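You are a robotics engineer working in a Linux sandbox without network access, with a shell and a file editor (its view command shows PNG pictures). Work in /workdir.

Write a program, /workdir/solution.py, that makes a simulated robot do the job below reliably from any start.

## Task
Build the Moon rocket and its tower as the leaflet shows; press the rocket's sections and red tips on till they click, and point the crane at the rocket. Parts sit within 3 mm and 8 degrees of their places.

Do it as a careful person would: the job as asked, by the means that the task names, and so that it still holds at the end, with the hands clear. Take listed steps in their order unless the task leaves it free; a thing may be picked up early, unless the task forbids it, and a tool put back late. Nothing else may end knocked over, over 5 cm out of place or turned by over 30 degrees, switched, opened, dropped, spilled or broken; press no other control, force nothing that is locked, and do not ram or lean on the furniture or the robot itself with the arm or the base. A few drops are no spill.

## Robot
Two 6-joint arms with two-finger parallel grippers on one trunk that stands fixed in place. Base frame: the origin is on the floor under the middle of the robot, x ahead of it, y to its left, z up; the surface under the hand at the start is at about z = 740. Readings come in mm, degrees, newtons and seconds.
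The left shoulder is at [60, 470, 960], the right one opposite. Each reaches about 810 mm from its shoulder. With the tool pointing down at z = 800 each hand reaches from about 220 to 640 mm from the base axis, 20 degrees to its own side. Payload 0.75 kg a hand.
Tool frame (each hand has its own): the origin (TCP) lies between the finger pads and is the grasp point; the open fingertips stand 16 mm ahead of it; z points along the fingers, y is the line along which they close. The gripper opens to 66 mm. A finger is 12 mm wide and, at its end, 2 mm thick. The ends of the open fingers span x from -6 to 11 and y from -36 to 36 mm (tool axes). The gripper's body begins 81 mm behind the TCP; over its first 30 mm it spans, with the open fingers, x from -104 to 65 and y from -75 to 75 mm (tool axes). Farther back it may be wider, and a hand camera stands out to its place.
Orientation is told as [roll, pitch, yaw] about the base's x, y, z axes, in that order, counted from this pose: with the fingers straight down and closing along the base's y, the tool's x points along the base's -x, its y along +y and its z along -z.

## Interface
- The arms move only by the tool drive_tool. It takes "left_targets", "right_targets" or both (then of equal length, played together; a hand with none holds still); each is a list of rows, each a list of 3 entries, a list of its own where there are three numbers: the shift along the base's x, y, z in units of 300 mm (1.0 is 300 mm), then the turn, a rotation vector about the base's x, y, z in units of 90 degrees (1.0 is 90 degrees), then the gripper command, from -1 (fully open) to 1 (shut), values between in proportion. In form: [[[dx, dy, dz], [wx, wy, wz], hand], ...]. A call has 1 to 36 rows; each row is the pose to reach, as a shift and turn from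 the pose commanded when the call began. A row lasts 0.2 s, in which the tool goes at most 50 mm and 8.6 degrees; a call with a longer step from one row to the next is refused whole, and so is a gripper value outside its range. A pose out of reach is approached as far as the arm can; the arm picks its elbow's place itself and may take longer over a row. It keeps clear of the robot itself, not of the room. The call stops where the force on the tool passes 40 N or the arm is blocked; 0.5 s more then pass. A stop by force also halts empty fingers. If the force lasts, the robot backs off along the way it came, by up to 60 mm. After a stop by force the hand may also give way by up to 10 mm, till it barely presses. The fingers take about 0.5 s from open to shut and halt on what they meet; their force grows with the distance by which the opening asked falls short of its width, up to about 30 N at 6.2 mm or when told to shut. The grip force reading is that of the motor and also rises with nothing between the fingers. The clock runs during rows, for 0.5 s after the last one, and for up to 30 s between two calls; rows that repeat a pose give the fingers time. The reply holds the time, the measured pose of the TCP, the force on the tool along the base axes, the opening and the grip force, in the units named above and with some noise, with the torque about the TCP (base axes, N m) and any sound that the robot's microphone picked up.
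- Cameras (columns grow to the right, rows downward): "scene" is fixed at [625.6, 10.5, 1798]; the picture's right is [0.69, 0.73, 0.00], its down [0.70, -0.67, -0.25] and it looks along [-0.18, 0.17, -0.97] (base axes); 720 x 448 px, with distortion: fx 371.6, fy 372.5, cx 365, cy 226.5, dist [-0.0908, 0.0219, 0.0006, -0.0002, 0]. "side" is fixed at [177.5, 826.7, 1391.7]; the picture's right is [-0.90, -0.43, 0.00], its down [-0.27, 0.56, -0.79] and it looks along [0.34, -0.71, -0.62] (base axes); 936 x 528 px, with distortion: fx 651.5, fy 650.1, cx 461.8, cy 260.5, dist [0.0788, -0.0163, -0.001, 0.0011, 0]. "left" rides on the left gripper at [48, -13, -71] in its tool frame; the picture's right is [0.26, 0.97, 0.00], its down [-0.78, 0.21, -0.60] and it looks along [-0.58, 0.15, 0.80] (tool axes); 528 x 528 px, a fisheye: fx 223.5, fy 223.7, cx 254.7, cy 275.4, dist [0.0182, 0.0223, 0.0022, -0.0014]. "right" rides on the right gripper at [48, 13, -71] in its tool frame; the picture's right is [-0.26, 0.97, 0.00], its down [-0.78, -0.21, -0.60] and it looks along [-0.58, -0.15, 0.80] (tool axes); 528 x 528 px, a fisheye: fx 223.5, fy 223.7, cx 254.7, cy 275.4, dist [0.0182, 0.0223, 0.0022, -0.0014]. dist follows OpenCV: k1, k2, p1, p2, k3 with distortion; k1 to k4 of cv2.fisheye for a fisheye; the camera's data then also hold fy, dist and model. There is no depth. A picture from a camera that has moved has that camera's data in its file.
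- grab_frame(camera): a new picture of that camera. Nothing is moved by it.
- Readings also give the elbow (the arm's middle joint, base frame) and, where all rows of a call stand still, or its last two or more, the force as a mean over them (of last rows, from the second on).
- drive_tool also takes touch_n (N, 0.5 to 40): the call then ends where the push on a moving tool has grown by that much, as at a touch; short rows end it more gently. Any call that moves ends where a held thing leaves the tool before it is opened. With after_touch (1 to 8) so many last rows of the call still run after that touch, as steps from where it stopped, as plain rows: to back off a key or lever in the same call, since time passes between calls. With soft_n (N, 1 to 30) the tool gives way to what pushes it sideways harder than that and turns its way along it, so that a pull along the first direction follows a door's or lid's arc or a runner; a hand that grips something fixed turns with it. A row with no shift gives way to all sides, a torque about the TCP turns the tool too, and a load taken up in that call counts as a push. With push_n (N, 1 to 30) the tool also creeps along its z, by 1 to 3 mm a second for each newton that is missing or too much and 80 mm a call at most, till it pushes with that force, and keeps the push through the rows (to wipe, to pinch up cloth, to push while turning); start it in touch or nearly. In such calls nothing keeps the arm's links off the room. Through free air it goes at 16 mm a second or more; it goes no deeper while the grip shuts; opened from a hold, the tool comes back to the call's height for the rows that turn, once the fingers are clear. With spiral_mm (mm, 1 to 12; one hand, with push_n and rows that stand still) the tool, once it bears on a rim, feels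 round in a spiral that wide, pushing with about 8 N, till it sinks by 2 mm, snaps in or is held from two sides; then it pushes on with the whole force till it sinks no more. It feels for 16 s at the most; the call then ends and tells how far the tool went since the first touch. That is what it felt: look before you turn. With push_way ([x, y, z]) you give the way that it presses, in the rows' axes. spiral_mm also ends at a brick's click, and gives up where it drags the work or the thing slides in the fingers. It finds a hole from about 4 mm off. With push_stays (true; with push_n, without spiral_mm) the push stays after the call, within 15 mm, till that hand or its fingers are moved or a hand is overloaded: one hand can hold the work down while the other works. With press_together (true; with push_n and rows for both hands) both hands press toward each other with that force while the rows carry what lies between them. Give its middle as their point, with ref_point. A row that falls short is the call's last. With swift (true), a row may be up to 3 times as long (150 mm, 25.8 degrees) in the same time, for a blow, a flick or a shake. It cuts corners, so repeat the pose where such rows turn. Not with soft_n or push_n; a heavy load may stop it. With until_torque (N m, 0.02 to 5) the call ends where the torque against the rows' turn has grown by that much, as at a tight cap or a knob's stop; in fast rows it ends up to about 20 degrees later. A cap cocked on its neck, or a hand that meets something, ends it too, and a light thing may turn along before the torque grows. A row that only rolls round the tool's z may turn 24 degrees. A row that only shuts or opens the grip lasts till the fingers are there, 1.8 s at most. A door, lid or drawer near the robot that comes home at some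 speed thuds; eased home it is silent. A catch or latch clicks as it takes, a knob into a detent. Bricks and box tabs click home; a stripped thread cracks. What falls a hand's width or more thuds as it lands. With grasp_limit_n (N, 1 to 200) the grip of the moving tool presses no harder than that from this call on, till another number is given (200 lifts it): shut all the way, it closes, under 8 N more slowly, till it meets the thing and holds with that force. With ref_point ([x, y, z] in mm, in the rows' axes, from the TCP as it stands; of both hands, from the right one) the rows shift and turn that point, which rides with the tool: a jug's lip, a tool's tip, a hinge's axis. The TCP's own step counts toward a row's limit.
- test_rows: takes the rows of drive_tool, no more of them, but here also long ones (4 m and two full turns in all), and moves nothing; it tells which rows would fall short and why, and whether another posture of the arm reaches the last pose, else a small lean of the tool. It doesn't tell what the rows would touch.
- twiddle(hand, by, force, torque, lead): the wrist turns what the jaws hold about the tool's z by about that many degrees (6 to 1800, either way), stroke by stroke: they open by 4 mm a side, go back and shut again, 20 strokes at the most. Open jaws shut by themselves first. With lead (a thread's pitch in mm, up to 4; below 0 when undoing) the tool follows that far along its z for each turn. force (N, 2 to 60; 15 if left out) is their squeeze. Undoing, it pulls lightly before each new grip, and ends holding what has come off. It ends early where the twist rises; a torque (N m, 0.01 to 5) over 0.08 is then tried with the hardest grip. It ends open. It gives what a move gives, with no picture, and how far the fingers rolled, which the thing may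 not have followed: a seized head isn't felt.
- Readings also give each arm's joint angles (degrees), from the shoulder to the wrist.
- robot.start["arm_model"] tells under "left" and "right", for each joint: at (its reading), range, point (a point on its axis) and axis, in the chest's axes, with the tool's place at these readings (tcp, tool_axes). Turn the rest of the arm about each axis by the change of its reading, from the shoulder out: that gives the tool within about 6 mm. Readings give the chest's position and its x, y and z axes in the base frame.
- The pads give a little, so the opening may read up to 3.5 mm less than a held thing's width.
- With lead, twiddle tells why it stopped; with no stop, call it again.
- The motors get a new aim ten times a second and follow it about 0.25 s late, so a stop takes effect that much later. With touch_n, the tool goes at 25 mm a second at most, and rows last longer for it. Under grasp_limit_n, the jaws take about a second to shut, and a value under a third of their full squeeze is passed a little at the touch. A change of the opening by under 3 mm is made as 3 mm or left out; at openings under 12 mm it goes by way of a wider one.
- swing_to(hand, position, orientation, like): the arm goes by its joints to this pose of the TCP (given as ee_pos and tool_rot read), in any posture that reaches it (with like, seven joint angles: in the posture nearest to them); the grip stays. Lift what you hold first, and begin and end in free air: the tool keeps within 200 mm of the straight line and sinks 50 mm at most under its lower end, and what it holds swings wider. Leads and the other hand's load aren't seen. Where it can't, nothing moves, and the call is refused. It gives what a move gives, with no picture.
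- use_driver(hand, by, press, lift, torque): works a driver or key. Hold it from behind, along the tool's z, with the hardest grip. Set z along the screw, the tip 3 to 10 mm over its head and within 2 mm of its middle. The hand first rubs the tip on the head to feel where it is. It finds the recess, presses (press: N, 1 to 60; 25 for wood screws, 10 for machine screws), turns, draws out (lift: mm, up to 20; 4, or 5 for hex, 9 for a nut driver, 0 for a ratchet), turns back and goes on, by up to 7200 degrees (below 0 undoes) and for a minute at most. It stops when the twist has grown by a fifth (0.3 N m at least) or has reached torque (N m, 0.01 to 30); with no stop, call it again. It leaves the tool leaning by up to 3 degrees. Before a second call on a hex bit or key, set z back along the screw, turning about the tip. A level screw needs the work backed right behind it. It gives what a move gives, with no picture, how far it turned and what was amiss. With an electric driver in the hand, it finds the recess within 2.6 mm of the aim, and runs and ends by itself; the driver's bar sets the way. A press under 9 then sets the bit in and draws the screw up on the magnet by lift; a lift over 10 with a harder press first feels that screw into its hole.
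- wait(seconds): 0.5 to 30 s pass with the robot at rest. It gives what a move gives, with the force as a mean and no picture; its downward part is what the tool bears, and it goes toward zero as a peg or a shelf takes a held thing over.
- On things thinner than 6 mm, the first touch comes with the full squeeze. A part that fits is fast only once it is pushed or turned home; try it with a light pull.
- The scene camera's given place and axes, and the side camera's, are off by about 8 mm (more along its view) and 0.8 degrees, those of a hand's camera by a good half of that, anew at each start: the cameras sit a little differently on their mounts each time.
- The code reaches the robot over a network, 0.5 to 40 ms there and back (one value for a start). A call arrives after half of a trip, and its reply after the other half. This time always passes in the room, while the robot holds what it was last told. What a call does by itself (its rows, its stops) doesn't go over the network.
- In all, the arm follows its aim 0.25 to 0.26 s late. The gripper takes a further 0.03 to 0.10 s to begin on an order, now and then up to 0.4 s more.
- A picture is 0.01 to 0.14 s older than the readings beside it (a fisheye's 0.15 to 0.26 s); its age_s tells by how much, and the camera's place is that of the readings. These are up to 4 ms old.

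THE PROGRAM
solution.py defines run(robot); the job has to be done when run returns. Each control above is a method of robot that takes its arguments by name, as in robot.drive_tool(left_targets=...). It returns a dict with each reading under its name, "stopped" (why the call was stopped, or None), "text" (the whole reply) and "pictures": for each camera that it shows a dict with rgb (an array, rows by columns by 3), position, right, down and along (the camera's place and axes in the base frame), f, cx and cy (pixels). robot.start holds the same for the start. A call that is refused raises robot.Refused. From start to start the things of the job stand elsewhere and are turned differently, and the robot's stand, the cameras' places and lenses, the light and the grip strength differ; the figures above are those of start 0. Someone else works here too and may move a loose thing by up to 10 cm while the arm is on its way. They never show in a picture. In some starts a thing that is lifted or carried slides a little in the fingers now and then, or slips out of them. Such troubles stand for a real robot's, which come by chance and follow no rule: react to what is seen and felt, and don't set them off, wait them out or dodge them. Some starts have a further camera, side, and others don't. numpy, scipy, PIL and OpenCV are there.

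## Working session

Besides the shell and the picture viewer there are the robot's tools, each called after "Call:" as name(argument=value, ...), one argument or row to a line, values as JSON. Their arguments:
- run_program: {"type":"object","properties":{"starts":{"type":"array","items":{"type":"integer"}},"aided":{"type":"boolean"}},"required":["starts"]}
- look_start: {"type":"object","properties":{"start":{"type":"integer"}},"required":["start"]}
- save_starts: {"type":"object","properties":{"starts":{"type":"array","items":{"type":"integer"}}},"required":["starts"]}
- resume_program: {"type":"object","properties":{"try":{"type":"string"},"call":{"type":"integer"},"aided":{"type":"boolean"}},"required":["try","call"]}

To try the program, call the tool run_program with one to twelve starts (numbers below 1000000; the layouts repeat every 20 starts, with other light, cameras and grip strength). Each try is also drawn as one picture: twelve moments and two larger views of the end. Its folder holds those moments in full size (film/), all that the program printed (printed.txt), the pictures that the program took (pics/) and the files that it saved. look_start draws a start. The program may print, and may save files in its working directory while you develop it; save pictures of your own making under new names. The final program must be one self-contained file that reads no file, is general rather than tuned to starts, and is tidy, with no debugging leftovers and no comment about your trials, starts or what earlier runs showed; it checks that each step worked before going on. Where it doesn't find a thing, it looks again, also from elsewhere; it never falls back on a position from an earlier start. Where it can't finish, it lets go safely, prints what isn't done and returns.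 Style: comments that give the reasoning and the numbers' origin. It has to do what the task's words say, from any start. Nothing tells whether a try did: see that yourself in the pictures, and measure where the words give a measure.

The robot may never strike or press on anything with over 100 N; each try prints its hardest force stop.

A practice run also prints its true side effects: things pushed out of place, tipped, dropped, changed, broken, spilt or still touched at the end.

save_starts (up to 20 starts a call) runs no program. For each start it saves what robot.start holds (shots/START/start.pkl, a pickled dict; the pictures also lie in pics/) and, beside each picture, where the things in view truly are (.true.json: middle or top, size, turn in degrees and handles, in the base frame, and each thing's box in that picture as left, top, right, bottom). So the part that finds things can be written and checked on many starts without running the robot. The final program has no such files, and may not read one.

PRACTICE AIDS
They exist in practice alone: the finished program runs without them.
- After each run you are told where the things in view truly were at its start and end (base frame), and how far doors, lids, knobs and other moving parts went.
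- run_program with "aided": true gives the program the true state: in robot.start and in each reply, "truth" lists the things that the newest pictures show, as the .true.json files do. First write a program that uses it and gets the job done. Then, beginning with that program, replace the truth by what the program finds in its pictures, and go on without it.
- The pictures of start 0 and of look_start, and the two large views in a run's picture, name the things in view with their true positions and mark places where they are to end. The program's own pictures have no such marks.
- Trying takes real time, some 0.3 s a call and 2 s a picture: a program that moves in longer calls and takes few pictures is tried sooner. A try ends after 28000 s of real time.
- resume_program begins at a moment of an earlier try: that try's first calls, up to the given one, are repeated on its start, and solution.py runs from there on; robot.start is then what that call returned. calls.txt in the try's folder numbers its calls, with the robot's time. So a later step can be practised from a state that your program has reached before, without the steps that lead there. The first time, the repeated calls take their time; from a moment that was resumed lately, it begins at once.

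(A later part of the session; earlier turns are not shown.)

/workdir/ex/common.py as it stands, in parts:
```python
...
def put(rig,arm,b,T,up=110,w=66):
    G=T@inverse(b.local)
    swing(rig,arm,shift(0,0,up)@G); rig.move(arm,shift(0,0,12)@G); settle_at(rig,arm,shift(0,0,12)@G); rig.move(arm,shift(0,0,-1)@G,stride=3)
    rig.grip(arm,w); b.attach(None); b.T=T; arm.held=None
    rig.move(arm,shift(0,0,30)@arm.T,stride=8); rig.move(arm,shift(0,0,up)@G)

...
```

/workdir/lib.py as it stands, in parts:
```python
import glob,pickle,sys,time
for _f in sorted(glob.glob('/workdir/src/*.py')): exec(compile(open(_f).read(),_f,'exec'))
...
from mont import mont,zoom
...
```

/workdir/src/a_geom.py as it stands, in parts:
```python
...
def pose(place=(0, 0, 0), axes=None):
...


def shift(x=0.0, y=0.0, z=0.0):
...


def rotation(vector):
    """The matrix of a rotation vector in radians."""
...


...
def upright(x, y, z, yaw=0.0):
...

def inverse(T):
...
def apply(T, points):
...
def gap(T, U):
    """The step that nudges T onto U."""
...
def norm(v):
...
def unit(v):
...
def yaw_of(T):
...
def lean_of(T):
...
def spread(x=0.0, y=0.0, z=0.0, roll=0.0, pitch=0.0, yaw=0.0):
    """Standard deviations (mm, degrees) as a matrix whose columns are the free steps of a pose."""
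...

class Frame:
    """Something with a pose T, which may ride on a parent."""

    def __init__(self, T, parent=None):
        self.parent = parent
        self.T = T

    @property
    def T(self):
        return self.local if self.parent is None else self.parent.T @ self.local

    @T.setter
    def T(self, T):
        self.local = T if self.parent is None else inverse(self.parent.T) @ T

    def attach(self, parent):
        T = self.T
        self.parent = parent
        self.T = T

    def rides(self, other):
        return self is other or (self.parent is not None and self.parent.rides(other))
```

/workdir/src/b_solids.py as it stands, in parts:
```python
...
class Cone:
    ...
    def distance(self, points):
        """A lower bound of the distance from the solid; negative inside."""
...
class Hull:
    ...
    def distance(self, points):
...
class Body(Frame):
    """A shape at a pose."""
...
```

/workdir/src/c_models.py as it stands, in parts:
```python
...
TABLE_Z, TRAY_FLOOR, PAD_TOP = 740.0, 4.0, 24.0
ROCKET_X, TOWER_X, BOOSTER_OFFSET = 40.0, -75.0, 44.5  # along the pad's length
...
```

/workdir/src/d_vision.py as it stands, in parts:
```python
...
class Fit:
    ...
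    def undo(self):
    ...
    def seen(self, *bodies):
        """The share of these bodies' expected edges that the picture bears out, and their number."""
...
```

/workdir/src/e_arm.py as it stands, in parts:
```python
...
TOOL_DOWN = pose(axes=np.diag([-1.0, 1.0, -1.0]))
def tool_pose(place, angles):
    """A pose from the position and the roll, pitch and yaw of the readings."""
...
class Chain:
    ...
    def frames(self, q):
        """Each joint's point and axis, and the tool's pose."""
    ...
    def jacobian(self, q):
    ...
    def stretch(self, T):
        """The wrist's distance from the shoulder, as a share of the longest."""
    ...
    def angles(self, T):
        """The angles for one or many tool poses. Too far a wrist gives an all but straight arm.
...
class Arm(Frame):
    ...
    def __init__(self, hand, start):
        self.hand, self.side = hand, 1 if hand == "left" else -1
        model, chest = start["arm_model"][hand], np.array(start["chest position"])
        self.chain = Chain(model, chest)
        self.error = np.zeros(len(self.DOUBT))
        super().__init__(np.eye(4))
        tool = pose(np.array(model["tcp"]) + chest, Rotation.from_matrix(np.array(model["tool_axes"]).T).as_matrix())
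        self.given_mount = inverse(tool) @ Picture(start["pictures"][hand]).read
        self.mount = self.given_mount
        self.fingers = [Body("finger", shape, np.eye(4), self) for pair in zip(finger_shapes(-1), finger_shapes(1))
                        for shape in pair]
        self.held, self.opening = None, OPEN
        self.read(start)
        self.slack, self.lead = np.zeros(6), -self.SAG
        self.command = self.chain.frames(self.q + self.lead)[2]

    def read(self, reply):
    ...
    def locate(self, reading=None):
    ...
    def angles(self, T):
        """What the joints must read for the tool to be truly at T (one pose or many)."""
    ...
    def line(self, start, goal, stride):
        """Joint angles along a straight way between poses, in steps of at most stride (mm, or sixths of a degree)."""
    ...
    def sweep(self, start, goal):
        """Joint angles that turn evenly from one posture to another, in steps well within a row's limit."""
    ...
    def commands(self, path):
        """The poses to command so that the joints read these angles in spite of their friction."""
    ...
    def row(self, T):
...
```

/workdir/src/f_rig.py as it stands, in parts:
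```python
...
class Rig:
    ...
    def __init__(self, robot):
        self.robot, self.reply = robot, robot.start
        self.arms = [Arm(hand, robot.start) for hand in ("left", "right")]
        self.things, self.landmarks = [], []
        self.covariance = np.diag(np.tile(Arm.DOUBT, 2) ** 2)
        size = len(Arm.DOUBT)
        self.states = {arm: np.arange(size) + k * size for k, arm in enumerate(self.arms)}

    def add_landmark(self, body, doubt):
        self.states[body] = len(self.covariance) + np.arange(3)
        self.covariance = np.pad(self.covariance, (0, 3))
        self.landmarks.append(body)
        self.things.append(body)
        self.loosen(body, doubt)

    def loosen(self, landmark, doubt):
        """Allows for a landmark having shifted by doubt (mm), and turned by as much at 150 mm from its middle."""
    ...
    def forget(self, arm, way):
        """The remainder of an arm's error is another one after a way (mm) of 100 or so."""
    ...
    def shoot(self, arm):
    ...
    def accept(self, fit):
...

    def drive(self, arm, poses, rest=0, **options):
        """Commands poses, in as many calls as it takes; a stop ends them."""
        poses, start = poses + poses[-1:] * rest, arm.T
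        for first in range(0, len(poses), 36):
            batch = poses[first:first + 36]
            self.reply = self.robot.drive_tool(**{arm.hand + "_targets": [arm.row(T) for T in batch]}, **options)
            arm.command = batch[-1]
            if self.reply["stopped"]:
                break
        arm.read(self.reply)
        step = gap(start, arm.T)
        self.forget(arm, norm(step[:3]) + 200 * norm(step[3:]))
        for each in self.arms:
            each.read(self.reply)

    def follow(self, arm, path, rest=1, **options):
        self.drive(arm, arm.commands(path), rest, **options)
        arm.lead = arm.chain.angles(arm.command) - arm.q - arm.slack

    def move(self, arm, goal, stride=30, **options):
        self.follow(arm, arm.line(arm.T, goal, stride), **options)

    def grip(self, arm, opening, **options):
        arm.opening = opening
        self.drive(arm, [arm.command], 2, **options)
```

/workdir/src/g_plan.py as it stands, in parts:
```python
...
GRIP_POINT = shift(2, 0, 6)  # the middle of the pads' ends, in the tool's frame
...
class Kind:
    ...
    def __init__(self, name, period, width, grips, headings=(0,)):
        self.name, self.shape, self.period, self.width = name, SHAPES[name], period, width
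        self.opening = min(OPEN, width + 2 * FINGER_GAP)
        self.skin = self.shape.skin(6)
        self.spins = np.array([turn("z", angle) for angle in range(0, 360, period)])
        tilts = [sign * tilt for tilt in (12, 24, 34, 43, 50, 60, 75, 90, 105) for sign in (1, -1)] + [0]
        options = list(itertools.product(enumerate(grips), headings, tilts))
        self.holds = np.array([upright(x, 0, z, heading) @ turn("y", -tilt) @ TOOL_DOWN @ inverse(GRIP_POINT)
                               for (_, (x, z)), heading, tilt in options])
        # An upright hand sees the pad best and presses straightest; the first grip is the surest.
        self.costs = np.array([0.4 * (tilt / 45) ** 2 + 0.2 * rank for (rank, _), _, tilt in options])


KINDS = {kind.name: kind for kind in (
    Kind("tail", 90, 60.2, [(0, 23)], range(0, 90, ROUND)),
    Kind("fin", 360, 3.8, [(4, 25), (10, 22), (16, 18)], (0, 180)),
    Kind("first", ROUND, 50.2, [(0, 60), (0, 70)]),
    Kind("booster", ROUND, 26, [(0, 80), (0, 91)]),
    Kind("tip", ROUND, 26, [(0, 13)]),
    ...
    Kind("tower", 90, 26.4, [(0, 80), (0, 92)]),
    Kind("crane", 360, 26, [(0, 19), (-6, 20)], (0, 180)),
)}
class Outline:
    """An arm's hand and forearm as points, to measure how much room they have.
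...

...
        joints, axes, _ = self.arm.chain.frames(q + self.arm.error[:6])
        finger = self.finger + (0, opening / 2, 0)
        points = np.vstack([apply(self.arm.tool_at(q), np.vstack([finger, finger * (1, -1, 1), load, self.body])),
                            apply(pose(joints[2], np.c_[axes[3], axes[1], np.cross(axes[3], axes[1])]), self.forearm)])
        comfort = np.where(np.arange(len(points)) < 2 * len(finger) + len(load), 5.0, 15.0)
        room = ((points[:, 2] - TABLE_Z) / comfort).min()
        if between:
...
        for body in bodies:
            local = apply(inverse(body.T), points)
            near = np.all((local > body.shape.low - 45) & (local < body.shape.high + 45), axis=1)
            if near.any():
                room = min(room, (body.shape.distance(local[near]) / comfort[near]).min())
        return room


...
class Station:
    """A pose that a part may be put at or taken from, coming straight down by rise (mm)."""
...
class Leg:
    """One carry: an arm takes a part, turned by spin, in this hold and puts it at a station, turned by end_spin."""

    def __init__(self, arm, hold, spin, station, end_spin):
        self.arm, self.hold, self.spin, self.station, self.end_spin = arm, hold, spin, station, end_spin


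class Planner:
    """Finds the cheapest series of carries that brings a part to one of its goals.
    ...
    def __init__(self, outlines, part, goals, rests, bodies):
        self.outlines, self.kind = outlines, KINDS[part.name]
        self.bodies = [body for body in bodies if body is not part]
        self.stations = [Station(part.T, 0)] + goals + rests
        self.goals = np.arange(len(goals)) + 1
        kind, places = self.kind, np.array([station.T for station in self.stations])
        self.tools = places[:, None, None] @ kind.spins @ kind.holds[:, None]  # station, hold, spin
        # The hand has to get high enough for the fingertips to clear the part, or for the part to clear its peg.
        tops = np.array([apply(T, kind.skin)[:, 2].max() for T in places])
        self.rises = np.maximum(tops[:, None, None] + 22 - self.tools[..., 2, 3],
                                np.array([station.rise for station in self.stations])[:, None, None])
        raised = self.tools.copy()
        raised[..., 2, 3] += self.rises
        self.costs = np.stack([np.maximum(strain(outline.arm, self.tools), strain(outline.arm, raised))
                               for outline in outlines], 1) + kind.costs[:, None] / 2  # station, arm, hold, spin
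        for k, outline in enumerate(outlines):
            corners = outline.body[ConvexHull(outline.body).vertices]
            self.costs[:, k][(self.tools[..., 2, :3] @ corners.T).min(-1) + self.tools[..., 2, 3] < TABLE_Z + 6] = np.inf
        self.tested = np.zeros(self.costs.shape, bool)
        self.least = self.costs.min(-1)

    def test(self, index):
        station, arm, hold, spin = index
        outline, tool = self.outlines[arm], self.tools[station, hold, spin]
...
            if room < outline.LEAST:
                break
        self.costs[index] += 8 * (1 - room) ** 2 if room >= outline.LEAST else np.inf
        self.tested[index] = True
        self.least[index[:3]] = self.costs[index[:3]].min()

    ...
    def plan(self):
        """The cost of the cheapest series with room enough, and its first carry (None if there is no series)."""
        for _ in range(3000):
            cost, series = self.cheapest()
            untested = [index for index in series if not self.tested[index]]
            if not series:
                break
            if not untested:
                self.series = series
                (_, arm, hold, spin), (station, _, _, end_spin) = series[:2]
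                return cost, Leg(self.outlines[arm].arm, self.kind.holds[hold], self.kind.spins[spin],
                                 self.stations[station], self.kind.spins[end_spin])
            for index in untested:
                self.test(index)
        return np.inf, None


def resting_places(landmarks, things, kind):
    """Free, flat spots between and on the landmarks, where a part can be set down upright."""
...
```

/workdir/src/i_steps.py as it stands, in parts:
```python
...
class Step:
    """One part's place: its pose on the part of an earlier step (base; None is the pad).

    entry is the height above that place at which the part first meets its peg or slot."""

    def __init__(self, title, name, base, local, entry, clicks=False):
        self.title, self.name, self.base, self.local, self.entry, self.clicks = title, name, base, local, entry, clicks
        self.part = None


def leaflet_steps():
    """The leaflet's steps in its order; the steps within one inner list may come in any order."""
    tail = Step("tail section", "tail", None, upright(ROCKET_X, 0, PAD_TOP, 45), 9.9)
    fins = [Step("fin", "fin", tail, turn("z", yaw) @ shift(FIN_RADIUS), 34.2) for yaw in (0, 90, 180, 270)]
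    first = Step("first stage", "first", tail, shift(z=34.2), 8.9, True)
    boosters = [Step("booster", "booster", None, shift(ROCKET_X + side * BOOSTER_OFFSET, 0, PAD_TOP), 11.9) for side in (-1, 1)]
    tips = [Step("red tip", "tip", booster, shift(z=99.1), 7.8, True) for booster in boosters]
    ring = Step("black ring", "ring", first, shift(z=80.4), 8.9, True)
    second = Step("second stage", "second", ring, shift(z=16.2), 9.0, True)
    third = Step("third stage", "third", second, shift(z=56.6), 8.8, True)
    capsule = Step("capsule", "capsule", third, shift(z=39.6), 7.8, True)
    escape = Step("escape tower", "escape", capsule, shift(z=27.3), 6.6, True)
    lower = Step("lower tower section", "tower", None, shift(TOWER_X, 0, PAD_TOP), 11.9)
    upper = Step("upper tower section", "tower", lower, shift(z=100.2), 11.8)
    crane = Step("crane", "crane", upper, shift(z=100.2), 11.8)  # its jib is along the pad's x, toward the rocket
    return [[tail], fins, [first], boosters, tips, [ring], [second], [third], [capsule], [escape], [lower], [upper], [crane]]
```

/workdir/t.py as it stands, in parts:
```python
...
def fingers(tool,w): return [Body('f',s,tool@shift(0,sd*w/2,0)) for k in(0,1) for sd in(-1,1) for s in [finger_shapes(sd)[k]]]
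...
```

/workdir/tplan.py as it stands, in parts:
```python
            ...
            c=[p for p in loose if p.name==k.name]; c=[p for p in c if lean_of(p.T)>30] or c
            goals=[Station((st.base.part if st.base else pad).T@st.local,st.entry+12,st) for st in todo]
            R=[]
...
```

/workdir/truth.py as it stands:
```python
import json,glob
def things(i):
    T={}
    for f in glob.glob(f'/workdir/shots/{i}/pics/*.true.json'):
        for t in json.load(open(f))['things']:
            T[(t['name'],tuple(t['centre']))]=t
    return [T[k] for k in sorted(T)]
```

```bash
cd /workdir
python - <<'E'
s=open('src/g_plan.py').read()
s=s.replace('''    def room(self, q, opening, bodies, load=np.zeros((0, 3))):
        """The room at the joint angles q; load are points that ride with the tool."""''','''    def room(self, q, opening, bodies, load=np.zeros((0, 3)), between=None):
        """The room at the joint angles q. load are points that ride with the tool, between a body amid the fingers."""''')
s=s.replace('''        comfort = np.where(np.arange(len(points)) < 2 * len(finger) + len(load), 5.0, 15.0)
        room = ((points[:, 2] - TABLE_Z) / comfort).min()
''','''        comfort = np.where(np.arange(len(points)) < 2 * len(finger) + len(load), 5.0, 15.0)
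        room = ((points[:, 2] - TABLE_Z) / comfort).min()
        if between:
            room = min(room, between.distance(points[comfort > 5]).min() / 10)
''')
s=s.replace('''        bodies = self.bodies + [Body(self.kind.name, self.kind.shape, self.stations[station].T)]
        room = 1.0
        for height in np.linspace(0, self.rises[station, hold, spin], 3):
            # The widest opening is all that the widest part allows; its bevel guides the fingers.
            room = min(room, outline.room(outline.arm.angles(shift(0, 0, height) @ tool), self.kind.opening, bodies))
''','''        part, room = Body(self.kind.name, self.kind.shape, self.stations[station].T), 1.0
        # The test begins 3 mm up, since the fingertips are meant to come close to what a low part stands on.
        for height in np.linspace(3, self.rises[station, hold, spin], 3):
            q = outline.arm.angles(shift(0, 0, height) @ tool)
            room = min(room, outline.room(q, self.kind.opening, self.bodies, between=part))
''')
open('src/g_plan.py','w').write(s)
E
export OMP_NUM_THREADS=1; python tplan.py 0 1 2 3 4 5 6 7 8 9 > v/p0.txt 2>&1 & python tplan.py 10 11 12 13 14 15 16 17 18 19 > v/p1.txt 2>&1; wait; cat v/p0.txt v/p1.txt
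```

```text
0 6s tail:0.2L+12 fin:0.2L+0 fin:0.9L+24 fin:FAIL fin:FAIL firs:0.2L+24 boos:0.1L+12 boos:1.5L+24 tip:1.2L-50 tip:0.6L-34 ring:0.3L+34 seco:5.4R-43L+24 thir:1.5L+43 caps:2.9L+50 esca:4.4R+0L+34 towe:3.0R-60 towe:3.2R+75 cran:4.3R+12L+24
1 5s tail:0.0L+0 fin:0.1L+0 fin:0.2L-12 fin:0.2L+0 fin:0.3L+12 firs:0.0L+12 boos:0.0L+0 boos:0.1L+12 tip:1.2L+60 tip:0.1L+12 ring:0.4L+34 seco:0.3R+24 thir:0.5R+24 caps:0.5R-34 esca:0.6R-34 towe:0.9R-43 towe:1.2R-50 cran:7.8R-12L+34
2 5s tail:0.0L+0 fin:0.1L+0 fin:0.2L+0 fin:0.2L+0 fin:0.3L-12 firs:0.0L+0 boos:0.0L+0 boos:0.0L+12 tip:2.4L-60 tip:0.2L+12 ring:0.4L+34 seco:0.5R+34 thir:0.7R+43 caps:0.7R+43 esca:0.8R+43 towe:1.0R+34 towe:0.5R+34 cran:6.9R+0L+24
3 5s tail:0.4L+24 fin:0.3L+12 fin:1.3R+43 fin:3.0L-24 fin:4.1L+0R+0 firs:0.3L+24 boos:0.0L+12 boos:1.6L+24 tip:1.4L-50 tip:0.6L-34 ring:0.2R+12 seco:0.2R+12 thir:0.4R+24 caps:0.4R-24 esca:0.5R-34 towe:0.2R+0 towe:0.0R+0 cran:0.1R+0
4 6s tail:0.0L+12 fin:0.2L+0 fin:0.3L-12 fin:0.7L+24 fin:0.9L+24 firs:0.1L+24 boos:0.1L+24 boos:0.4L+24 tip:2.1L-60 tip:0.4L+24 ring:0.9R+43 seco:1.1R-43 thir:0.8R+43 caps:0.8R+50 esca:0.9R+50 towe:0.7R+34 towe:0.5R+34 crane:FAIL
5 7s tail:0.5L+24 fin:0.5L+24 fin:1.8R+43 fin:4.1L+0R+12 fin:4.2L+0R+12 firs:0.5L+34 boos:0.5L+24 boos:4.0L+0R+12 tip:1.8L+75 tip:2.0L+43 ring:0.0R+0 seco:0.0R+0 thir:0.1R+12 caps:0.2R+12 esca:0.3R+12 towe:4.7R+12L-34 towe:2.6R+24 cran:2.5R+24
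6 4s tail:0.1L+0 fin:0.2L+0 fin:0.2L+0 fin:0.3L+12 fin:0.4L+12 firs:0.0L+12 boos:0.0L+0 boos:0.4L+24 tip:1.7L-43 tip:0.3L-24 ring:0.7L+34 seco:1.0R+50 thir:1.0R+50 caps:1.3R+50 esca:2.0R+50 towe:0.6R+34 towe:0.7R+34 cran:1.7R+43
7 7s tail:0.7L+34 fin:0.4L-24 fin:4.1L+0R+0 fin:4.1L+0R+0 fin:4.6L+0R+24 firs:0.6L+34 boos:1.1L+34 boos:4.0L+12R+0 tip:2.0L+75 tip:4.0L+0R+0 ring:0.1R+12 seco:0.3R+24 thir:0.3R+24 caps:0.4R+24 esca:0.5R-34 towe:4.8R+12L-34 towe:4.3R+12L+34 crane:FAIL
8 5s tail:0.0L+12 fin:0.1L+0 fin:0.2L+0 fin:0.6L+24 fin:0.6L+12 firs:0.0L+12 boos:0.1L+12 boos:0.6L+24 tip:2.3L+90 tip:0.4L-24 ring:1.0L+34 seco:6.0R-43L+24 thir:3.1R+60 caps:3.2R+60 esca:4.3R+0L+34 towe:4.9R+24L+43 towe:5.0R+34L+34 crane:FAIL
9 7s tail:0.0L+0 fin:0.2L+0 fin:0.2L+0 fin:0.2L+12 fin:0.4L+12 firs:0.0L+12 boos:0.1L+0 boos:0.1L+12 tip:1.2L-43 tip:0.2L+12 ring:0.2R+12 seco:0.3R+24 thir:0.3R+24 caps:0.5R-34 esca:0.6R-34 towe:5.1R+0L+34 towe:4.5R+0L+34 cran:8.3R-34L+24
10 5s tail:0.0L+0 fin:0.1L+0 fin:0.1L+0 fin:0.2L+0 fin:0.2L-12 firs:0.0L+0 boos:0.0L+0 boos:0.1L+0 tip:1.1L-50 tip:0.0L+0 ring:0.4L+34 seco:3.3R+50 thir:1.0L+43 caps:2.5L+50 esca:4.0R+0L+12 towe:0.5R+34 towe:0.8R+43 cran:0.9R+43
11 5s tail:0.1L+12 fin:0.2L+0 fin:0.2L-12 fin:0.5L+12 fin:0.6L+12 firs:0.0L+12 boos:0.0L+0 boos:0.4L+24 tip:3.0L+90 tip:0.4L+24 ring:0.9R+43 seco:0.7R+43 thir:0.9R+50 caps:0.9R+50 esca:1.2R+50 towe:0.7R-34 towe:0.7R+43 cran:4.1R+0L+0
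12 5s tail:0.0L+0 fin:0.1L-12 fin:0.2L+0 fin:0.2L-12 fin:2.0L+24 firs:0.0L+0 boos:0.0L+0 boos:0.1L+0 tip:1.2L+60 tip:0.0L+0 ring:0.1L+24 seco:0.6R+34 thir:0.3L+34 caps:0.7L+43 esca:0.9R+50 towe:4.4R+0L+0 towe:4.2R+0L+24 cran:4.7R-12L+24
13 5s tail:0.2L+12 fin:0.3L-12 fin:0.3L+12 fin:1.4L+24 fin:1.8L+24 firs:0.2L+24 boos:0.0L+12 boos:0.8L+24 tip:1.9L+60 tip:0.6L+34 ring:0.8R+34 seco:0.6R+34 thir:0.7R+43 caps:0.8R+43 esca:0.9R+50 towe:0.9R+43 towe:1.1R+50 cran:4.3R+0L+24
14 4s tail:0.0L+0 fin:0.1L-12 fin:0.1L-12 fin:0.2L-12 fin:0.9L-12 firs:0.0L+0 boos:0.0L+0 boos:0.1L+0 tip:2.1L+60 tip:0.0L+0 ring:0.1L+24 seco:2.6L+50 thir:0.3L+34 caps:0.8L+43 esca:4.0R+0L+12 towe:0.3R+24 towe:0.5R+34 cran:0.6R-34
15 8s tail:0.4L+24 fin:0.3L-12 fin:0.8L+34 fin:2.2L+34 fin:4.1L+0R+12 firs:0.2L+24 boos:0.6L+34 boos:4.4L+0R+24 tip:1.9L-75 tip:1.7L+34 ring:0.2R+12 seco:0.2R+24 thir:0.3R+24 caps:0.5R+24 esca:0.5R-34 towe:0.2R+24 towe:0.0R+0 cran:0.3R+0
16 5s tail:0.1L+0 fin:0.2L+0 fin:0.2L+0 fin:0.3L+12 fin:0.4L+12 firs:0.0L+12 boos:0.0L+0 boos:0.3L+24 tip:3.8L-75 tip:0.4L-24 ring:0.3R+24 seco:0.4R+34 thir:0.5R+34 caps:0.6R+34 esca:0.7R+43 towe:1.7R-60 towe:2.5R+75 cran:5.6R-12L+43
17 6s tail:0.7L+34 fin:0.4L-24 fin:4.1L+0R+12 fin:2.1R+43 fin:4.3L-12R+12 firs:0.5L+34 boos:0.1L+24 boos:4.3L+0R+12 tip:1.5L+60 tip:3.2L+34 ring:0.2R+12 seco:0.2R+12 thir:0.4R+24 caps:0.4R-24 esca:0.5R+24 towe:0.1R+0 towe:0.0R+12 cran:1.8R-34
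18 7s tail:0.0L+0 fin:0.1L+0 fin:0.1L+0 fin:0.2L+12 fin:0.2L-12 firs:0.0L+0 boos:0.1L+0 boos:0.1L+12 tip:1.1L-50 tip:0.2L+12 ring:0.4R+24 seco:0.3R+24 thir:0.5R+34 caps:0.6R+34 esca:0.7R+34 towe:5.0R+0L+43 towe:4.2R+75 cran:7.5R-12L+34
19 4s tail:0.0L+0 fin:0.2L-12 fin:0.2L+0 fin:0.2L+0 fin:4.3L-24L+12 firs:0.0L+12 boos:0.0L+0 boos:0.1L+12 tip:1.3L+60 tip:0.3L+12 ring:0.1L+24 seco:1.0R-43 thir:0.3L+34 caps:0.8L+43 esca:0.9R+50 towe:4.3R+0L+24 towe:4.1R+0L+0 cran:4.1R+0L+0
```

```bash
cd /workdir; grep -h "heard" runs/009_start*/printed.txt | cut -c1-220 | head; python - <<'E'
s=open('src/g_plan.py').read()
s=s.replace("(12, 24, 34, 43, 50, 60, 75, 90, 105)","(12, 24, 34, 43, 49, 54, 62, 75, 90, 105)")
s=s.replace('[(0, 19), (-6, 20)], (0, 180))','[(0, 19), (-7, 20), (-13, 21), (-19, 21)], (0, 180))')
s=s.replace('''    cost = (np.maximum(stretch - 0.9, 0) / 0.065) ** 3 + (np.maximum(32 - pitch, 0) / 12) ** 2 \\
        + 0.5 * (roll / 90) ** 2 + 0.3 * (spin / 150) ** 2
    possible = (stretch < 0.992) & (stretch > 0.4) & (pitch > 14) & np.all(spare > (5, 2, 2, 12, 5, 12), axis=-1)
    return np.where(possible, cost, np.inf)
''','''    cost = (np.maximum(stretch - 0.9, 0) / 0.065) ** 3 + (np.maximum(stretch - 0.985, 0) / 0.005) ** 2 \\
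        + (np.maximum(32 - pitch, 0) / 12) ** 2 + 0.5 * (roll / 90) ** 2 + 0.3 * (spin / 150) ** 2
    # What lies just beyond a straight arm is reached by leaning the hand.
    possible = (stretch < 1.008) & (stretch > 0.4) & (pitch > 14) & np.all(spare > (5, 2, 2, 12, 5, 12), axis=-1)
    return np.where(possible, cost, np.inf)


def leaned(arm, tool, pivot):
    """The tool's pose, leaned about a point toward the shoulder if the arm would be too straight.

    3.5 degrees is what the play of a peg or slot takes while it is only just entered."""
    wrist = arm.chain.wrist(tool)
    excess = norm(wrist) * (1 - 0.988 / arm.chain.stretch(tool))
    axis = np.cross(wrist, wrist + arm.chain.shoulder - pivot) * (1, 1, 0)
    angle = np.clip(excess * norm(wrist) / (norm(axis) + 1), 0, np.radians(3.5))
    return pose(pivot, rotation(unit(axis) * angle)) @ shift(*-pivot) @ tool
''')
s=s.replace('''            q = outline.arm.angles(shift(0, 0, height) @ tool)
''','''            q = outline.arm.angles(leaned(outline.arm, shift(0, 0, height) @ tool, part.T[:3, 3] + (0, 0, height)))
''')
s=s.replace('''        self.least = self.costs.min(-1)

''','''        self.least = self.costs.min(-1)

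''')
s+='''

def route(outline, goal, bodies):
    """Joint angles that take the hand and its load up, across and down to a pose, as low as there is room."""
    arm = outline.arm
    load = apply(arm.held.local, KINDS[arm.held.name].skin) if arm.held else np.zeros((0, 3))
    bodies = [body for body in bodies if not body.rides(arm)]

    def room(path):
        return min(outline.room(q, max(arm.width, arm.opening), bodies, load) for q in path)

    def raised(T, z):
        """T at another height, drawn in toward the shoulder where the arm would get too straight."""
        high = shift(0, 0, z - T[2, 3]) @ T
        wrist, longest = arm.chain.wrist(high), max(0.97 * (arm.chain.upper + arm.chain.fore), norm(arm.chain.wrist(T)))
        inward = max(norm(wrist[:2]) - np.sqrt(max(longest ** 2 - wrist[2] ** 2, 1)), 0)
        return shift(*-inward * unit(wrist[:2])) @ high

    ends, options = (arm.T, goal), []
    for extra in (0, 20, 45, 75, 110, 150, 200, 260):
        tops = [raised(T, max(arm.T[2, 3], goal[2, 3]) + extra) for T in ends]
        up, down = arm.line(arm.T, tops[0], 20), arm.line(tops[1], goal, 20)
        across = arm.sweep(up[-1], arm.angles(tops[1]))
        fine = [a + share * (b - a) for a, b in zip([up[-1]] + across, across) for share in (0.5, 1)]
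        # Fast travel wants more than twice the room of slow work; the ways up and down begin where it is tight.
        margin = min(room([up[-1]] + fine) / 2.4, room(up[1:] + down[:-1] + [up[-1]]) / 0.8)
        # The arm trails its command, so it would cut the corners if their rows weren't repeated.
        options.append((margin, up + up[-1:] + across + across[-1:] + down))
        if margin >= 1:
            break
    margin, path = max(options, key=lambda option: option[0])
    return path if margin > 0.3 else None
'''
open('src/g_plan.py','w').write(s)

s=open('src/e_arm.py').read()
s=s.replace('''        self.slack, self.lead = np.zeros(6), -self.SAG
        self.command = self.chain.frames(self.q + self.lead)[2]
''','''        self.take_over(self.chain.frames(self.q)[2])

    def take_over(self, command):
        """Goes on from a command that the robot has set by itself."""
        self.command, self.slack, self.lead = command, np.zeros(6), -self.SAG
''')
open('src/e_arm.py','w').write(s)

s=open('src/f_rig.py').read()
a=s.index('    def drive(self')
s=s[:a]+'''    def drive(self, arm, poses, rest=0, **options):
        """Commands poses, in as many calls as it takes; a stop ends them. Returns how far the hand went."""
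        poses, start = poses + poses[-1:] * rest, arm.T
        for first in range(0, len(poses), 36):
            batch = poses[first:first + 36]
            self.reply = self.robot.drive_tool(**{arm.hand + "_targets": [arm.row(T) for T in batch]}, **options)
            arm.command = batch[-1]
            self.sounds += [line for line in self.reply["text"].splitlines() if line.startswith("heard")]
            if self.reply["stopped"]:
                break
        for each in self.arms:
            each.read(self.reply)
        if "commanded pose is now the measured one" in self.reply["text"]:
            arm.take_over(arm.chain.frames(arm.q)[2])
        step = gap(start, arm.T)
        way = norm(step[:3]) + 200 * norm(step[3:])
        self.forget(arm, way)
        arm.locate()
        return way

    def follow(self, arm, path, rest=1, free=True):
        """Runs through joint angles. A way that ends in free air tells how far the command must lead the joints."""
        way = self.drive(arm, arm.commands(path, self.onset(arm, path)), rest)
        if free and not self.reply["stopped"]:
            # Half of what one short move misses by is chance; after a long one the sag has truly changed.
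            arm.lead = arm.lead + min(0.6 + way / 300, 1) * (arm.chain.angles(arm.command) - arm.q - arm.slack - arm.lead)

    def move(self, arm, goal, stride=20, rest=1, free=True):
        self.follow(arm, arm.line(arm.T, goal, stride), rest, free)

    def grip(self, arm, opening):
        arm.opening = opening
        self.drive(arm, [arm.command], 2)

    def press(self, arm, forces, done=lambda: False):
        """Pushes straight down with each force (N) in turn until done(), and lets up again.

        Each joint's command is set off by its share of the load over its stiffness.
        Simply commanding a lower pose would push sideways too, by up to half as much."""
        start, load = arm.q + arm.lead + arm.slack, -arm.chain.jacobian(arm.q)[2] / arm.STIFFNESS
        now = 0
        for force in forces:
            self.drive(arm, [arm.chain.frames(start + f * load)[2] for f in np.linspace(now, force, 4)[1:]], 2)
            now = force
            # The robot would stop at a reading of 40 N.
            if self.reply["stopped"] or done() or arm.force[2] > 34:
                break
        rest = arm.q + arm.lead + arm.slack / 2
        self.drive(arm, [arm.chain.frames(q)[2] for q in np.linspace(arm.chain.angles(arm.command), rest, 6)[1:]], 1)
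'''
s=s.replace('arm.commands(path, self.onset(arm, path))','arm.commands(path)')
s=s.replace("        self.things, self.landmarks = [], []\n","        self.things, self.landmarks, self.sounds = [], [], []\n")
s=s.replace('''    def add_landmark(self''','''    def take_command(self, arm):
        """Rows count from the commanded pose, which no reading tells; a swing to a pose just above makes it known."""
        place, angles = np.add(self.reply[arm.hand + "_ee_pos"], (0, 0, 15)), list(self.reply[arm.hand + "_tool_rot"])
        self.reply = self.robot.swing_to(hand=arm.hand, position=list(place), orientation=angles,
                                         like=list(self.reply[arm.hand + "_joint angles"]))
        arm.read(self.reply)
        arm.take_over(tool_pose(place, angles))

    def add_landmark(self''')
open('src/f_rig.py','w').write(s)

s=open('src/a_geom.py').read()
s=s.replace('''class Frame:''','''def spread_about(pivot, T, *sigmas):
    """The spread of a pose T that may shift along and turn about the axes of another pose."""
    steps = np.kron(np.eye(2), pivot[:3, :3]) @ spread(*sigmas)
    steps[:3] += np.cross(steps[3:].T, T[:3, 3] - pivot[:3, 3]).T
    return steps


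class Frame:''')
open('src/a_geom.py','w').write(s)

s=open('src/i_steps.py').read()
s=s.replace('''    entry is the height above that place at which the part first meets its peg or slot."""

    def __init__(self, title, name, base, local, entry, clicks=False):
        self.title, self.name, self.base, self.local, self.entry, self.clicks = title, name, base, local, entry, clicks
        self.part = None
''','''    entry is the height above that place at which the part first meets its peg or slot,
    and aside how far along the base's x it must keep from that place on its way down."""

    def __init__(self, title, name, base, local, entry, clicks=False, aside=0.0):
        self.title, self.name, self.base, self.local = title, name, base, local
        self.entry, self.clicks, self.aside, self.part = entry, clicks, aside, None
''')
s=s.replace('''    boosters = [Step("booster", "booster", None, shift(ROCKET_X + side * BOOSTER_OFFSET, 0, PAD_TOP), 11.9) for side in (-1, 1)]
''','''    # A booster stands only 1.4 mm from the tail, and would land on its rim if it came straight down.
    boosters = [Step("booster", "booster", None, shift(ROCKET_X + side * BOOSTER_OFFSET, 0, PAD_TOP), 11.9, aside=side * 7)
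                for side in (-1, 1)]
''')
open('src/i_steps.py','w').write(s)
E
cat > src/k_build.py <<'E'
# ------------------------------------------------------------------ building

class Mishap(Exception):
    """A step didn't work out; it may be tried again."""


class Builder(Rig):
    def __init__(self, robot):
        super().__init__(robot)
        self.outlines = {arm: Outline(arm) for arm in self.arms}
        self.groups = leaflet_steps()
        self.pad, self.loose, self.obstacles, self.parked = None, [], [], set()

    # -------------------------------------------------------------- moving and looking

    def travel(self, arm, goal):
        path = route(self.outlines[arm], goal, self.things + self.obstacles)
        if path is None:
            raise Mishap("there is no room on the way")
        self.parked.discard(arm)
        self.follow(arm, path, rest=2)
        if self.reply["stopped"]:
            raise Mishap("the arm was stopped on its way")

    def park(self, arm):
        """Takes a hand to the side of the table, out of the other's way and the scene camera's."""
        if arm not in self.parked:
            self.travel(arm, shift(280, arm.side * 520, 1040) @ TOOL_DOWN)
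            self.parked.add(arm)

    def work_with(self, arm):
        for other in self.arms:
            if other is not arm:
                self.park(other)

    def look(self, arm, free=None, reach=(9, 3), guesses=300):
        """Takes a picture, and fits the arm, the landmarks and the free things to it."""
        free = free or {}
        picture = self.shoot(arm)
        fixed = [body for body in self.things if (body in self.landmarks or body.rides(self.pad)) and body not in free]
        fit = self.fit(picture, fixed + list(free), free, reach, guesses)
        share, count = fit.seen(*fixed)
        if share > 0.4 or count < 40:
            self.accept(fit)
        else:
            fit.undo()
        return fit

    def correct(self, arm, goal, tolerance, tries=2):
        """Friction leaves a move off by about a millimetre each way, by chance, so another may do better."""
        for _ in range(tries):
            miss = goal[:3, 3] - arm.T[:3, 3]
            if norm(miss[:2]) < tolerance and abs(miss[2]) < 2:
                break
            self.move(arm, goal, 4)

    # -------------------------------------------------------------- taking a part

    def sight(self, arm, part, doubt):
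        """Makes sure that a loose part is still about where it was, and refines its pose."""
        before = part.T
        fit = self.look(arm, {part: resting_spread(part, doubt)}, (8 + 3 * doubt, 4), 600)
        if fit.seen(part)[0] < 0.35:
            part.T = before
            raise Mishap(f"the {part.name} isn't where it was")

    def inspect(self, arm, doubt):
        """Makes sure that the part is still in the fingers, and finds how it sits there."""
        part = arm.held
        if abs(arm.width + 1.5 - KINDS[part.name].width) > 4 or arm.width < 1.2:
            raise Mishap(f"the {part.name} isn't in the fingers")
        # The pads let it slide between them and swivel about their line, but little else.
        return {part: spread_about(arm.T @ GRIP_POINT, part.T, doubt, 0.3, doubt, 0.4, 1.2 * doubt, 0.4)}

    def take(self, part, leg):
        arm, kind = leg.arm, KINDS[part.name]

        def above(height):
            return leaned(arm, shift(0, 0, height) @ part.T @ leg.hold, part.T[:3, 3] + (0, 0, height))

        part.T = part.T @ leg.spin
        arm.opening = kind.opening
        self.travel(arm, above(leg.rise + 25))
        self.sight(arm, part, 3)
        self.move(arm, above(leg.rise), 8, rest=2)
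        self.sight(arm, part, 1)
        self.correct(arm, above(leg.rise), (kind.opening - kind.width) / 5, 3)
        self.move(arm, above(1), 5, rest=2, free=False)
        if arm.T[2, 3] > above(5)[2, 3]:
            self.move(arm, above(leg.rise), 5, free=False)
            raise Mishap(f"the fingers landed on the {part.name}")
        self.sight(arm, part, 0.6)
        self.correct(arm, above(0), 1.5)
        self.grip(arm, 0)
        part.attach(arm)
        arm.held = part
        # Shutting has centred the part between the fingers and squared it to them.
        miss = gap(inverse(leg.hold @ GRIP_POINT), inverse(GRIP_POINT) @ part.local)
        swivel = GRIP_POINT @ pose(axes=rotation((0, miss[4], 0))) @ inverse(leg.hold @ GRIP_POINT)
        grip = (leg.hold @ GRIP_POINT)[:3, 3]
        part.local = shift(*(apply(part.local, grip) - apply(swivel, grip)) * (1, 0, 1)) @ swivel
        self.inspect(arm, 1)
        self.move(arm, shift(0, 0, 20) @ arm.T, 5, rest=2)
        self.look(arm, self.inspect(arm, 1.2))

    # -------------------------------------------------------------- putting it down

    def release(self, arm, T, parent, rise):
        """Lets go of the part, which is then taken to be at T, and lifts the fingers clear of it."""
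        part = arm.held
        self.grip(arm, KINDS[part.name].opening)
        arm.held = None
        part.attach(parent)
        part.T = T
        self.move(arm, leaned(arm, shift(0, 0, rise) @ arm.T, T[:3, 3] + (0, 0, rise)), 5, rest=2)

    def set_down(self, leg):
        arm, part, spot = leg.arm, leg.arm.held, leg.station.T @ leg.end_spin

        def above(height):
            return leaned(arm, shift(0, 0, height) @ spot @ inverse(part.local), spot[:3, 3] + (0, 0, height))

        self.travel(arm, above(25))
        self.look(arm, self.inspect(arm, 2.5))
        self.move(arm, above(5), 6)
        self.correct(arm, above(5), 2, 1)
        self.move(arm, above(-2), 1.5, free=False)
        self.press(arm, [2])
        self.release(arm, upright(*part.T[:2, 3], spot[2, 3], yaw_of(part.T)), None, leg.end_rise)
        self.sight(arm, part, 1.5)

    def mount(self, leg):
        """Brings the held part onto its peg or into its slot, presses it home and lets go."""
        arm, part, step = leg.arm, leg.arm.held, leg.station.step
        base = step.base.part if step.base else self.pad

        def seat(aside=0.0):
            return base.T @ shift(aside) @ step.local @ leg.end_spin

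        def above(height, aside=0.0):
            place = shift(0, 0, height) @ seat(aside)
            return leaned(arm, place @ inverse(part.local), place[:3, 3])

        def height():
            return part.T[2, 3] - seat()[2, 3]

        def entered():
            return height() < step.entry - 3.2

        def look(doubt):
            # A part stands a little off its place, by the play of all joints below it.
            self.look(arm, {**self.inspect(arm, doubt), **({base: spread(0.4, 0.4, 0.2)} if step.base else {})})

        self.travel(arm, above(step.entry + 25, step.aside))
        look(2.5)
        self.move(arm, above(step.entry + 4, step.aside), 6, rest=2)
        for attempt in range(8):
            look(0.8)
            self.correct(arm, above(step.entry + 3.5), 0.9, 3)
            self.move(arm, above(max(step.entry - 7, 0)), 1.5, free=False)
            if not entered():
                self.press(arm, [4, 7], entered)
            if not entered() and attempt % 3 == 2:
                self.feel_round(arm)
            if entered():
                break
            self.move(arm, shift(0, 0, step.entry + 4 - height()) @ arm.T, 3, rest=2, free=False)
        else:
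            raise Mishap(f"the {step.title} didn't find its seat")
        if height() > 8:
            self.move(arm, above(0), 2.5, free=False)
        self.sounds.clear()
        if step.clicks:
            self.press(arm, [10, 16, 22, 27, 31], lambda: bool(self.sounds))
        else:
            self.press(arm, [5, 10, 16], lambda: height() < 1)
        self.loosen(self.pad, 0.5)
        self.release(arm, base.T @ step.local, base, leg.end_rise)
        self.look(arm, {part: spread(1, 1, 1.5, 0.7, 0.7)})
        part.local = step.local
        step.part = part
        self.loose.remove(part)

    def feel_round(self, arm):
        """Lets the robot seek the hole in a spiral, and takes its push off again."""
        self.drive(arm, [arm.command], 8, push_n=8, push_way=[0, 0, -1], spiral_mm=4)
        if not self.reply["stopped"]:
            self.drive(arm, [shift(0, 0, 6) @ arm.command])

    # -------------------------------------------------------------- the whole job

    def advance(self, steps):
        """Makes one carry toward any of these steps."""
        kind = KINDS[steps[0].name]
        parts = [part for part in self.loose if part.name == kind.name]
        # A part that lies has the fewest ways to a place, so it gets the first choice.
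        parts = [part for part in parts if lean_of(part.T) > 30] or parts
        goals = [Station((step.base.part if step.base else self.pad).T @ step.local, step.entry + 8, step) for step in steps]
        plans = []
        for part in parts:
            rests = resting_places(self.landmarks, [body for body in self.things + self.obstacles if body is not part], kind)
            plans.append((*Planner(list(self.outlines.values()), part, goals, rests, self.things + self.obstacles).plan(), part))
        _, leg, part = min(plans, key=lambda plan: plan[0])
        if leg is None:
            raise Mishap(f"no hand can bring the {steps[0].title} to its place")
        self.work_with(leg.arm)
        self.take(part, leg)
        if leg.station.step:
            self.mount(leg)
        else:
            self.set_down(leg)


def resting_spread(part, doubt):
    """How a part that rests on something flat may be off: in place and heading, and a little in lean if it lies."""
    middle = part.T @ shift(*part.shape.middle)
    lean = 1.5 * doubt if lean_of(part.T) > 30 else 0
    return spread_about(shift(*middle[:3, 3]), part.T, doubt, doubt, 0.1 * lean, lean, lean, 2 * doubt)
E
python - <<'E'
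s=open('/workdir/src/g_plan.py').read()
s=s.replace('''    """One carry: an arm takes a part, turned by spin, in this hold and puts it at a station, turned by end_spin."""

    def __init__(self, arm, hold, spin, station, end_spin):
        self.arm, self.hold, self.spin, self.station, self.end_spin = arm, hold, spin, station, end_spin
''','''    """One carry: an arm takes a part in this hold and puts it at a station.

    At each end, spin is the turn of the part's shape that is meant, and rise the height at which the hand is free."""

    def __init__(self, planner, take, put):
        _, arm, hold, _ = take
        self.arm, self.hold, self.station = planner.outlines[arm].arm, planner.kind.holds[hold], planner.stations[put[0]]
        self.spin, self.end_spin = (planner.kind.spins[end[3]] for end in (take, put))
        self.rise, self.end_rise = (planner.rises[end[0], hold, end[3]] for end in (take, put))
''')
s=s.replace('''                (_, arm, hold, spin), (station, _, _, end_spin) = series[:2]
                return cost, Leg(self.outlines[arm].arm, self.kind.holds[hold], self.kind.spins[spin],
                                 self.stations[station], self.kind.spins[end_spin])
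''','''                return cost, Leg(self, *series[:2])
''')
open('/workdir/src/g_plan.py','w').write(s)
E
sed -i 's/st.entry+12/st.entry+8/' tplan.py; export OMP_NUM_THREADS=1; python tplan.py 0 1 2 4 7 > v/p0.txt 2>&1 & python tplan.py 8 9 16 18 > v/p1.txt 2>&1; wait; cat v/p0.txt v/p1.txt
```

```text
  push {} 2.5s first [-0.26  4.9  -0.21  1.3   0.09 -0.14] F [-4.6  5.6 25.7] w 48.3 None ['heard: snap']
  push first [-0.08  1.22  0.17 -1.24  0.21 -0.13] F [-4.6  5.6 25.7] w 48.3 None ['heard: snap']
  push {} 2.5s first [-0.24  5.86 -0.57  2.06  0.26  0.07] F [-3.8  6.4 25.9] w 48.2 None ['heard: snap']
  push first [-2.06  2.07 -0.3  -0.94  1.   -0.02] F [-3.8  6.4 25.9] w 48.2 None ['heard: snap']
0 7s tail:0.2L+12 fin:0.2L+0 fin:0.9L+24 fin:6.2L+24 fin:6.5L+12 firs:0.2L+24 boos:0.1L+12 boos:1.5L+24 tip:1.3L-49 tip:0.6L-34 ring:0.3L+34 seco:5.4R-43L+24 thir:1.5L+43 caps:2.6L+49 esca:4.4R+0L+34 towe:2.8R-62 towe:3.2R+75 cran:4.3R+12L+24
1 5s tail:0.0L+0 fin:0.1L+0 fin:0.2L-12 fin:0.2L+0 fin:0.3L+12 firs:0.0L+12 boos:0.0L+0 boos:0.1L+12 tip:1.2L+62 tip:0.1L+12 ring:0.4L+34 seco:0.3R+24 thir:0.5R+24 caps:0.5R-34 esca:0.6R-34 towe:0.9R-43 towe:1.1R-49 cran:6.4R-12L+34
2 6s tail:0.0L+0 fin:0.1L+0 fin:0.2L+0 fin:0.2L+0 fin:0.3L-12 firs:0.0L+0 boos:0.0L+0 boos:0.0L+12 tip:2.3L-54 tip:0.2L+12 ring:0.4L+34 seco:0.5R+34 thir:0.7R+43 caps:0.7R+43 esca:0.8R+43 towe:1.0R+34 towe:0.5R+34 cran:5.3R+0L+34
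4 6s tail:0.0L+12 fin:0.2L+0 fin:0.3L-12 fin:0.7L+24 fin:0.9L+24 firs:0.1L+24 boos:0.1L+24 boos:0.4L+24 tip:2.1L-62 tip:0.4L+24 ring:0.9R+43 seco:1.1R-43 thir:0.8R+43 caps:0.8R+49 esca:0.9R+49 towe:0.7R+34 towe:0.5R+34 crane:FAIL
7 8s tail:0.7L+34 fin:0.4L-24 fin:4.1L+0R+0 fin:4.1L+0R+0 fin:4.6L+0R+24 firs:0.6L+34 boos:1.1L+34 boos:4.0L+12R+0 tip:2.0L+75 tip:4.0L+0R+0 ring:0.1R+12 seco:0.3R+24 thir:0.3R+24 caps:0.4R+24 esca:0.5R-34 towe:4.8R+12L-34 towe:4.3R+12L+34 cran:5.8R+43
8 6s tail:0.0L+12 fin:0.1L+0 fin:0.2L+0 fin:0.6L+24 fin:0.6L+12 firs:0.0L+12 boos:0.1L+12 boos:0.6L+24 tip:2.3L+90 tip:0.4L-24 ring:1.0L+34 seco:6.0R-43L+24 thir:2.6R+54 caps:4.3R+12L+24 esca:4.3R+0L+34 towe:4.9R+24L+43 towe:5.0R+34L+34 cran:10.4R+0L+43
9 9s tail:0.0L+0 fin:0.2L+0 fin:0.2L+0 fin:0.2L+12 fin:0.4L+12 firs:0.0L+12 boos:0.1L+0 boos:0.1L+12 tip:1.2L-43 tip:0.2L+12 ring:0.2R+12 seco:0.3R+24 thir:0.3R+24 caps:0.5R-34 esca:0.6R-34 towe:5.1R+0L+34 towe:4.5R+0L+34 cran:7.6R-34L+34
16 6s tail:0.1L+0 fin:0.2L+0 fin:0.2L+0 fin:0.3L+12 fin:0.4L+12 firs:0.0L+12 boos:0.0L+0 boos:0.3L+24 tip:3.8L-75 tip:0.4L-24 ring:0.3R+24 seco:0.4R+34 thir:0.5R+34 caps:0.6R+34 esca:0.7R+43 towe:1.8R-62 towe:2.5R-62 cran:5.5R-12L+34
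18 8s tail:0.0L+0 fin:0.1L+0 fin:0.1L+0 fin:0.2L+12 fin:0.2L-12 firs:0.0L+0 boos:0.1L+0 boos:0.1L+12 tip:1.0L-49 tip:0.2L+12 ring:0.4R+24 seco:0.3R+24 thir:0.5R+34 caps:0.6R+34 esca:0.7R+34 towe:5.0R+0L+43 towe:4.2R+75 cran:5.9R-12L+34
```

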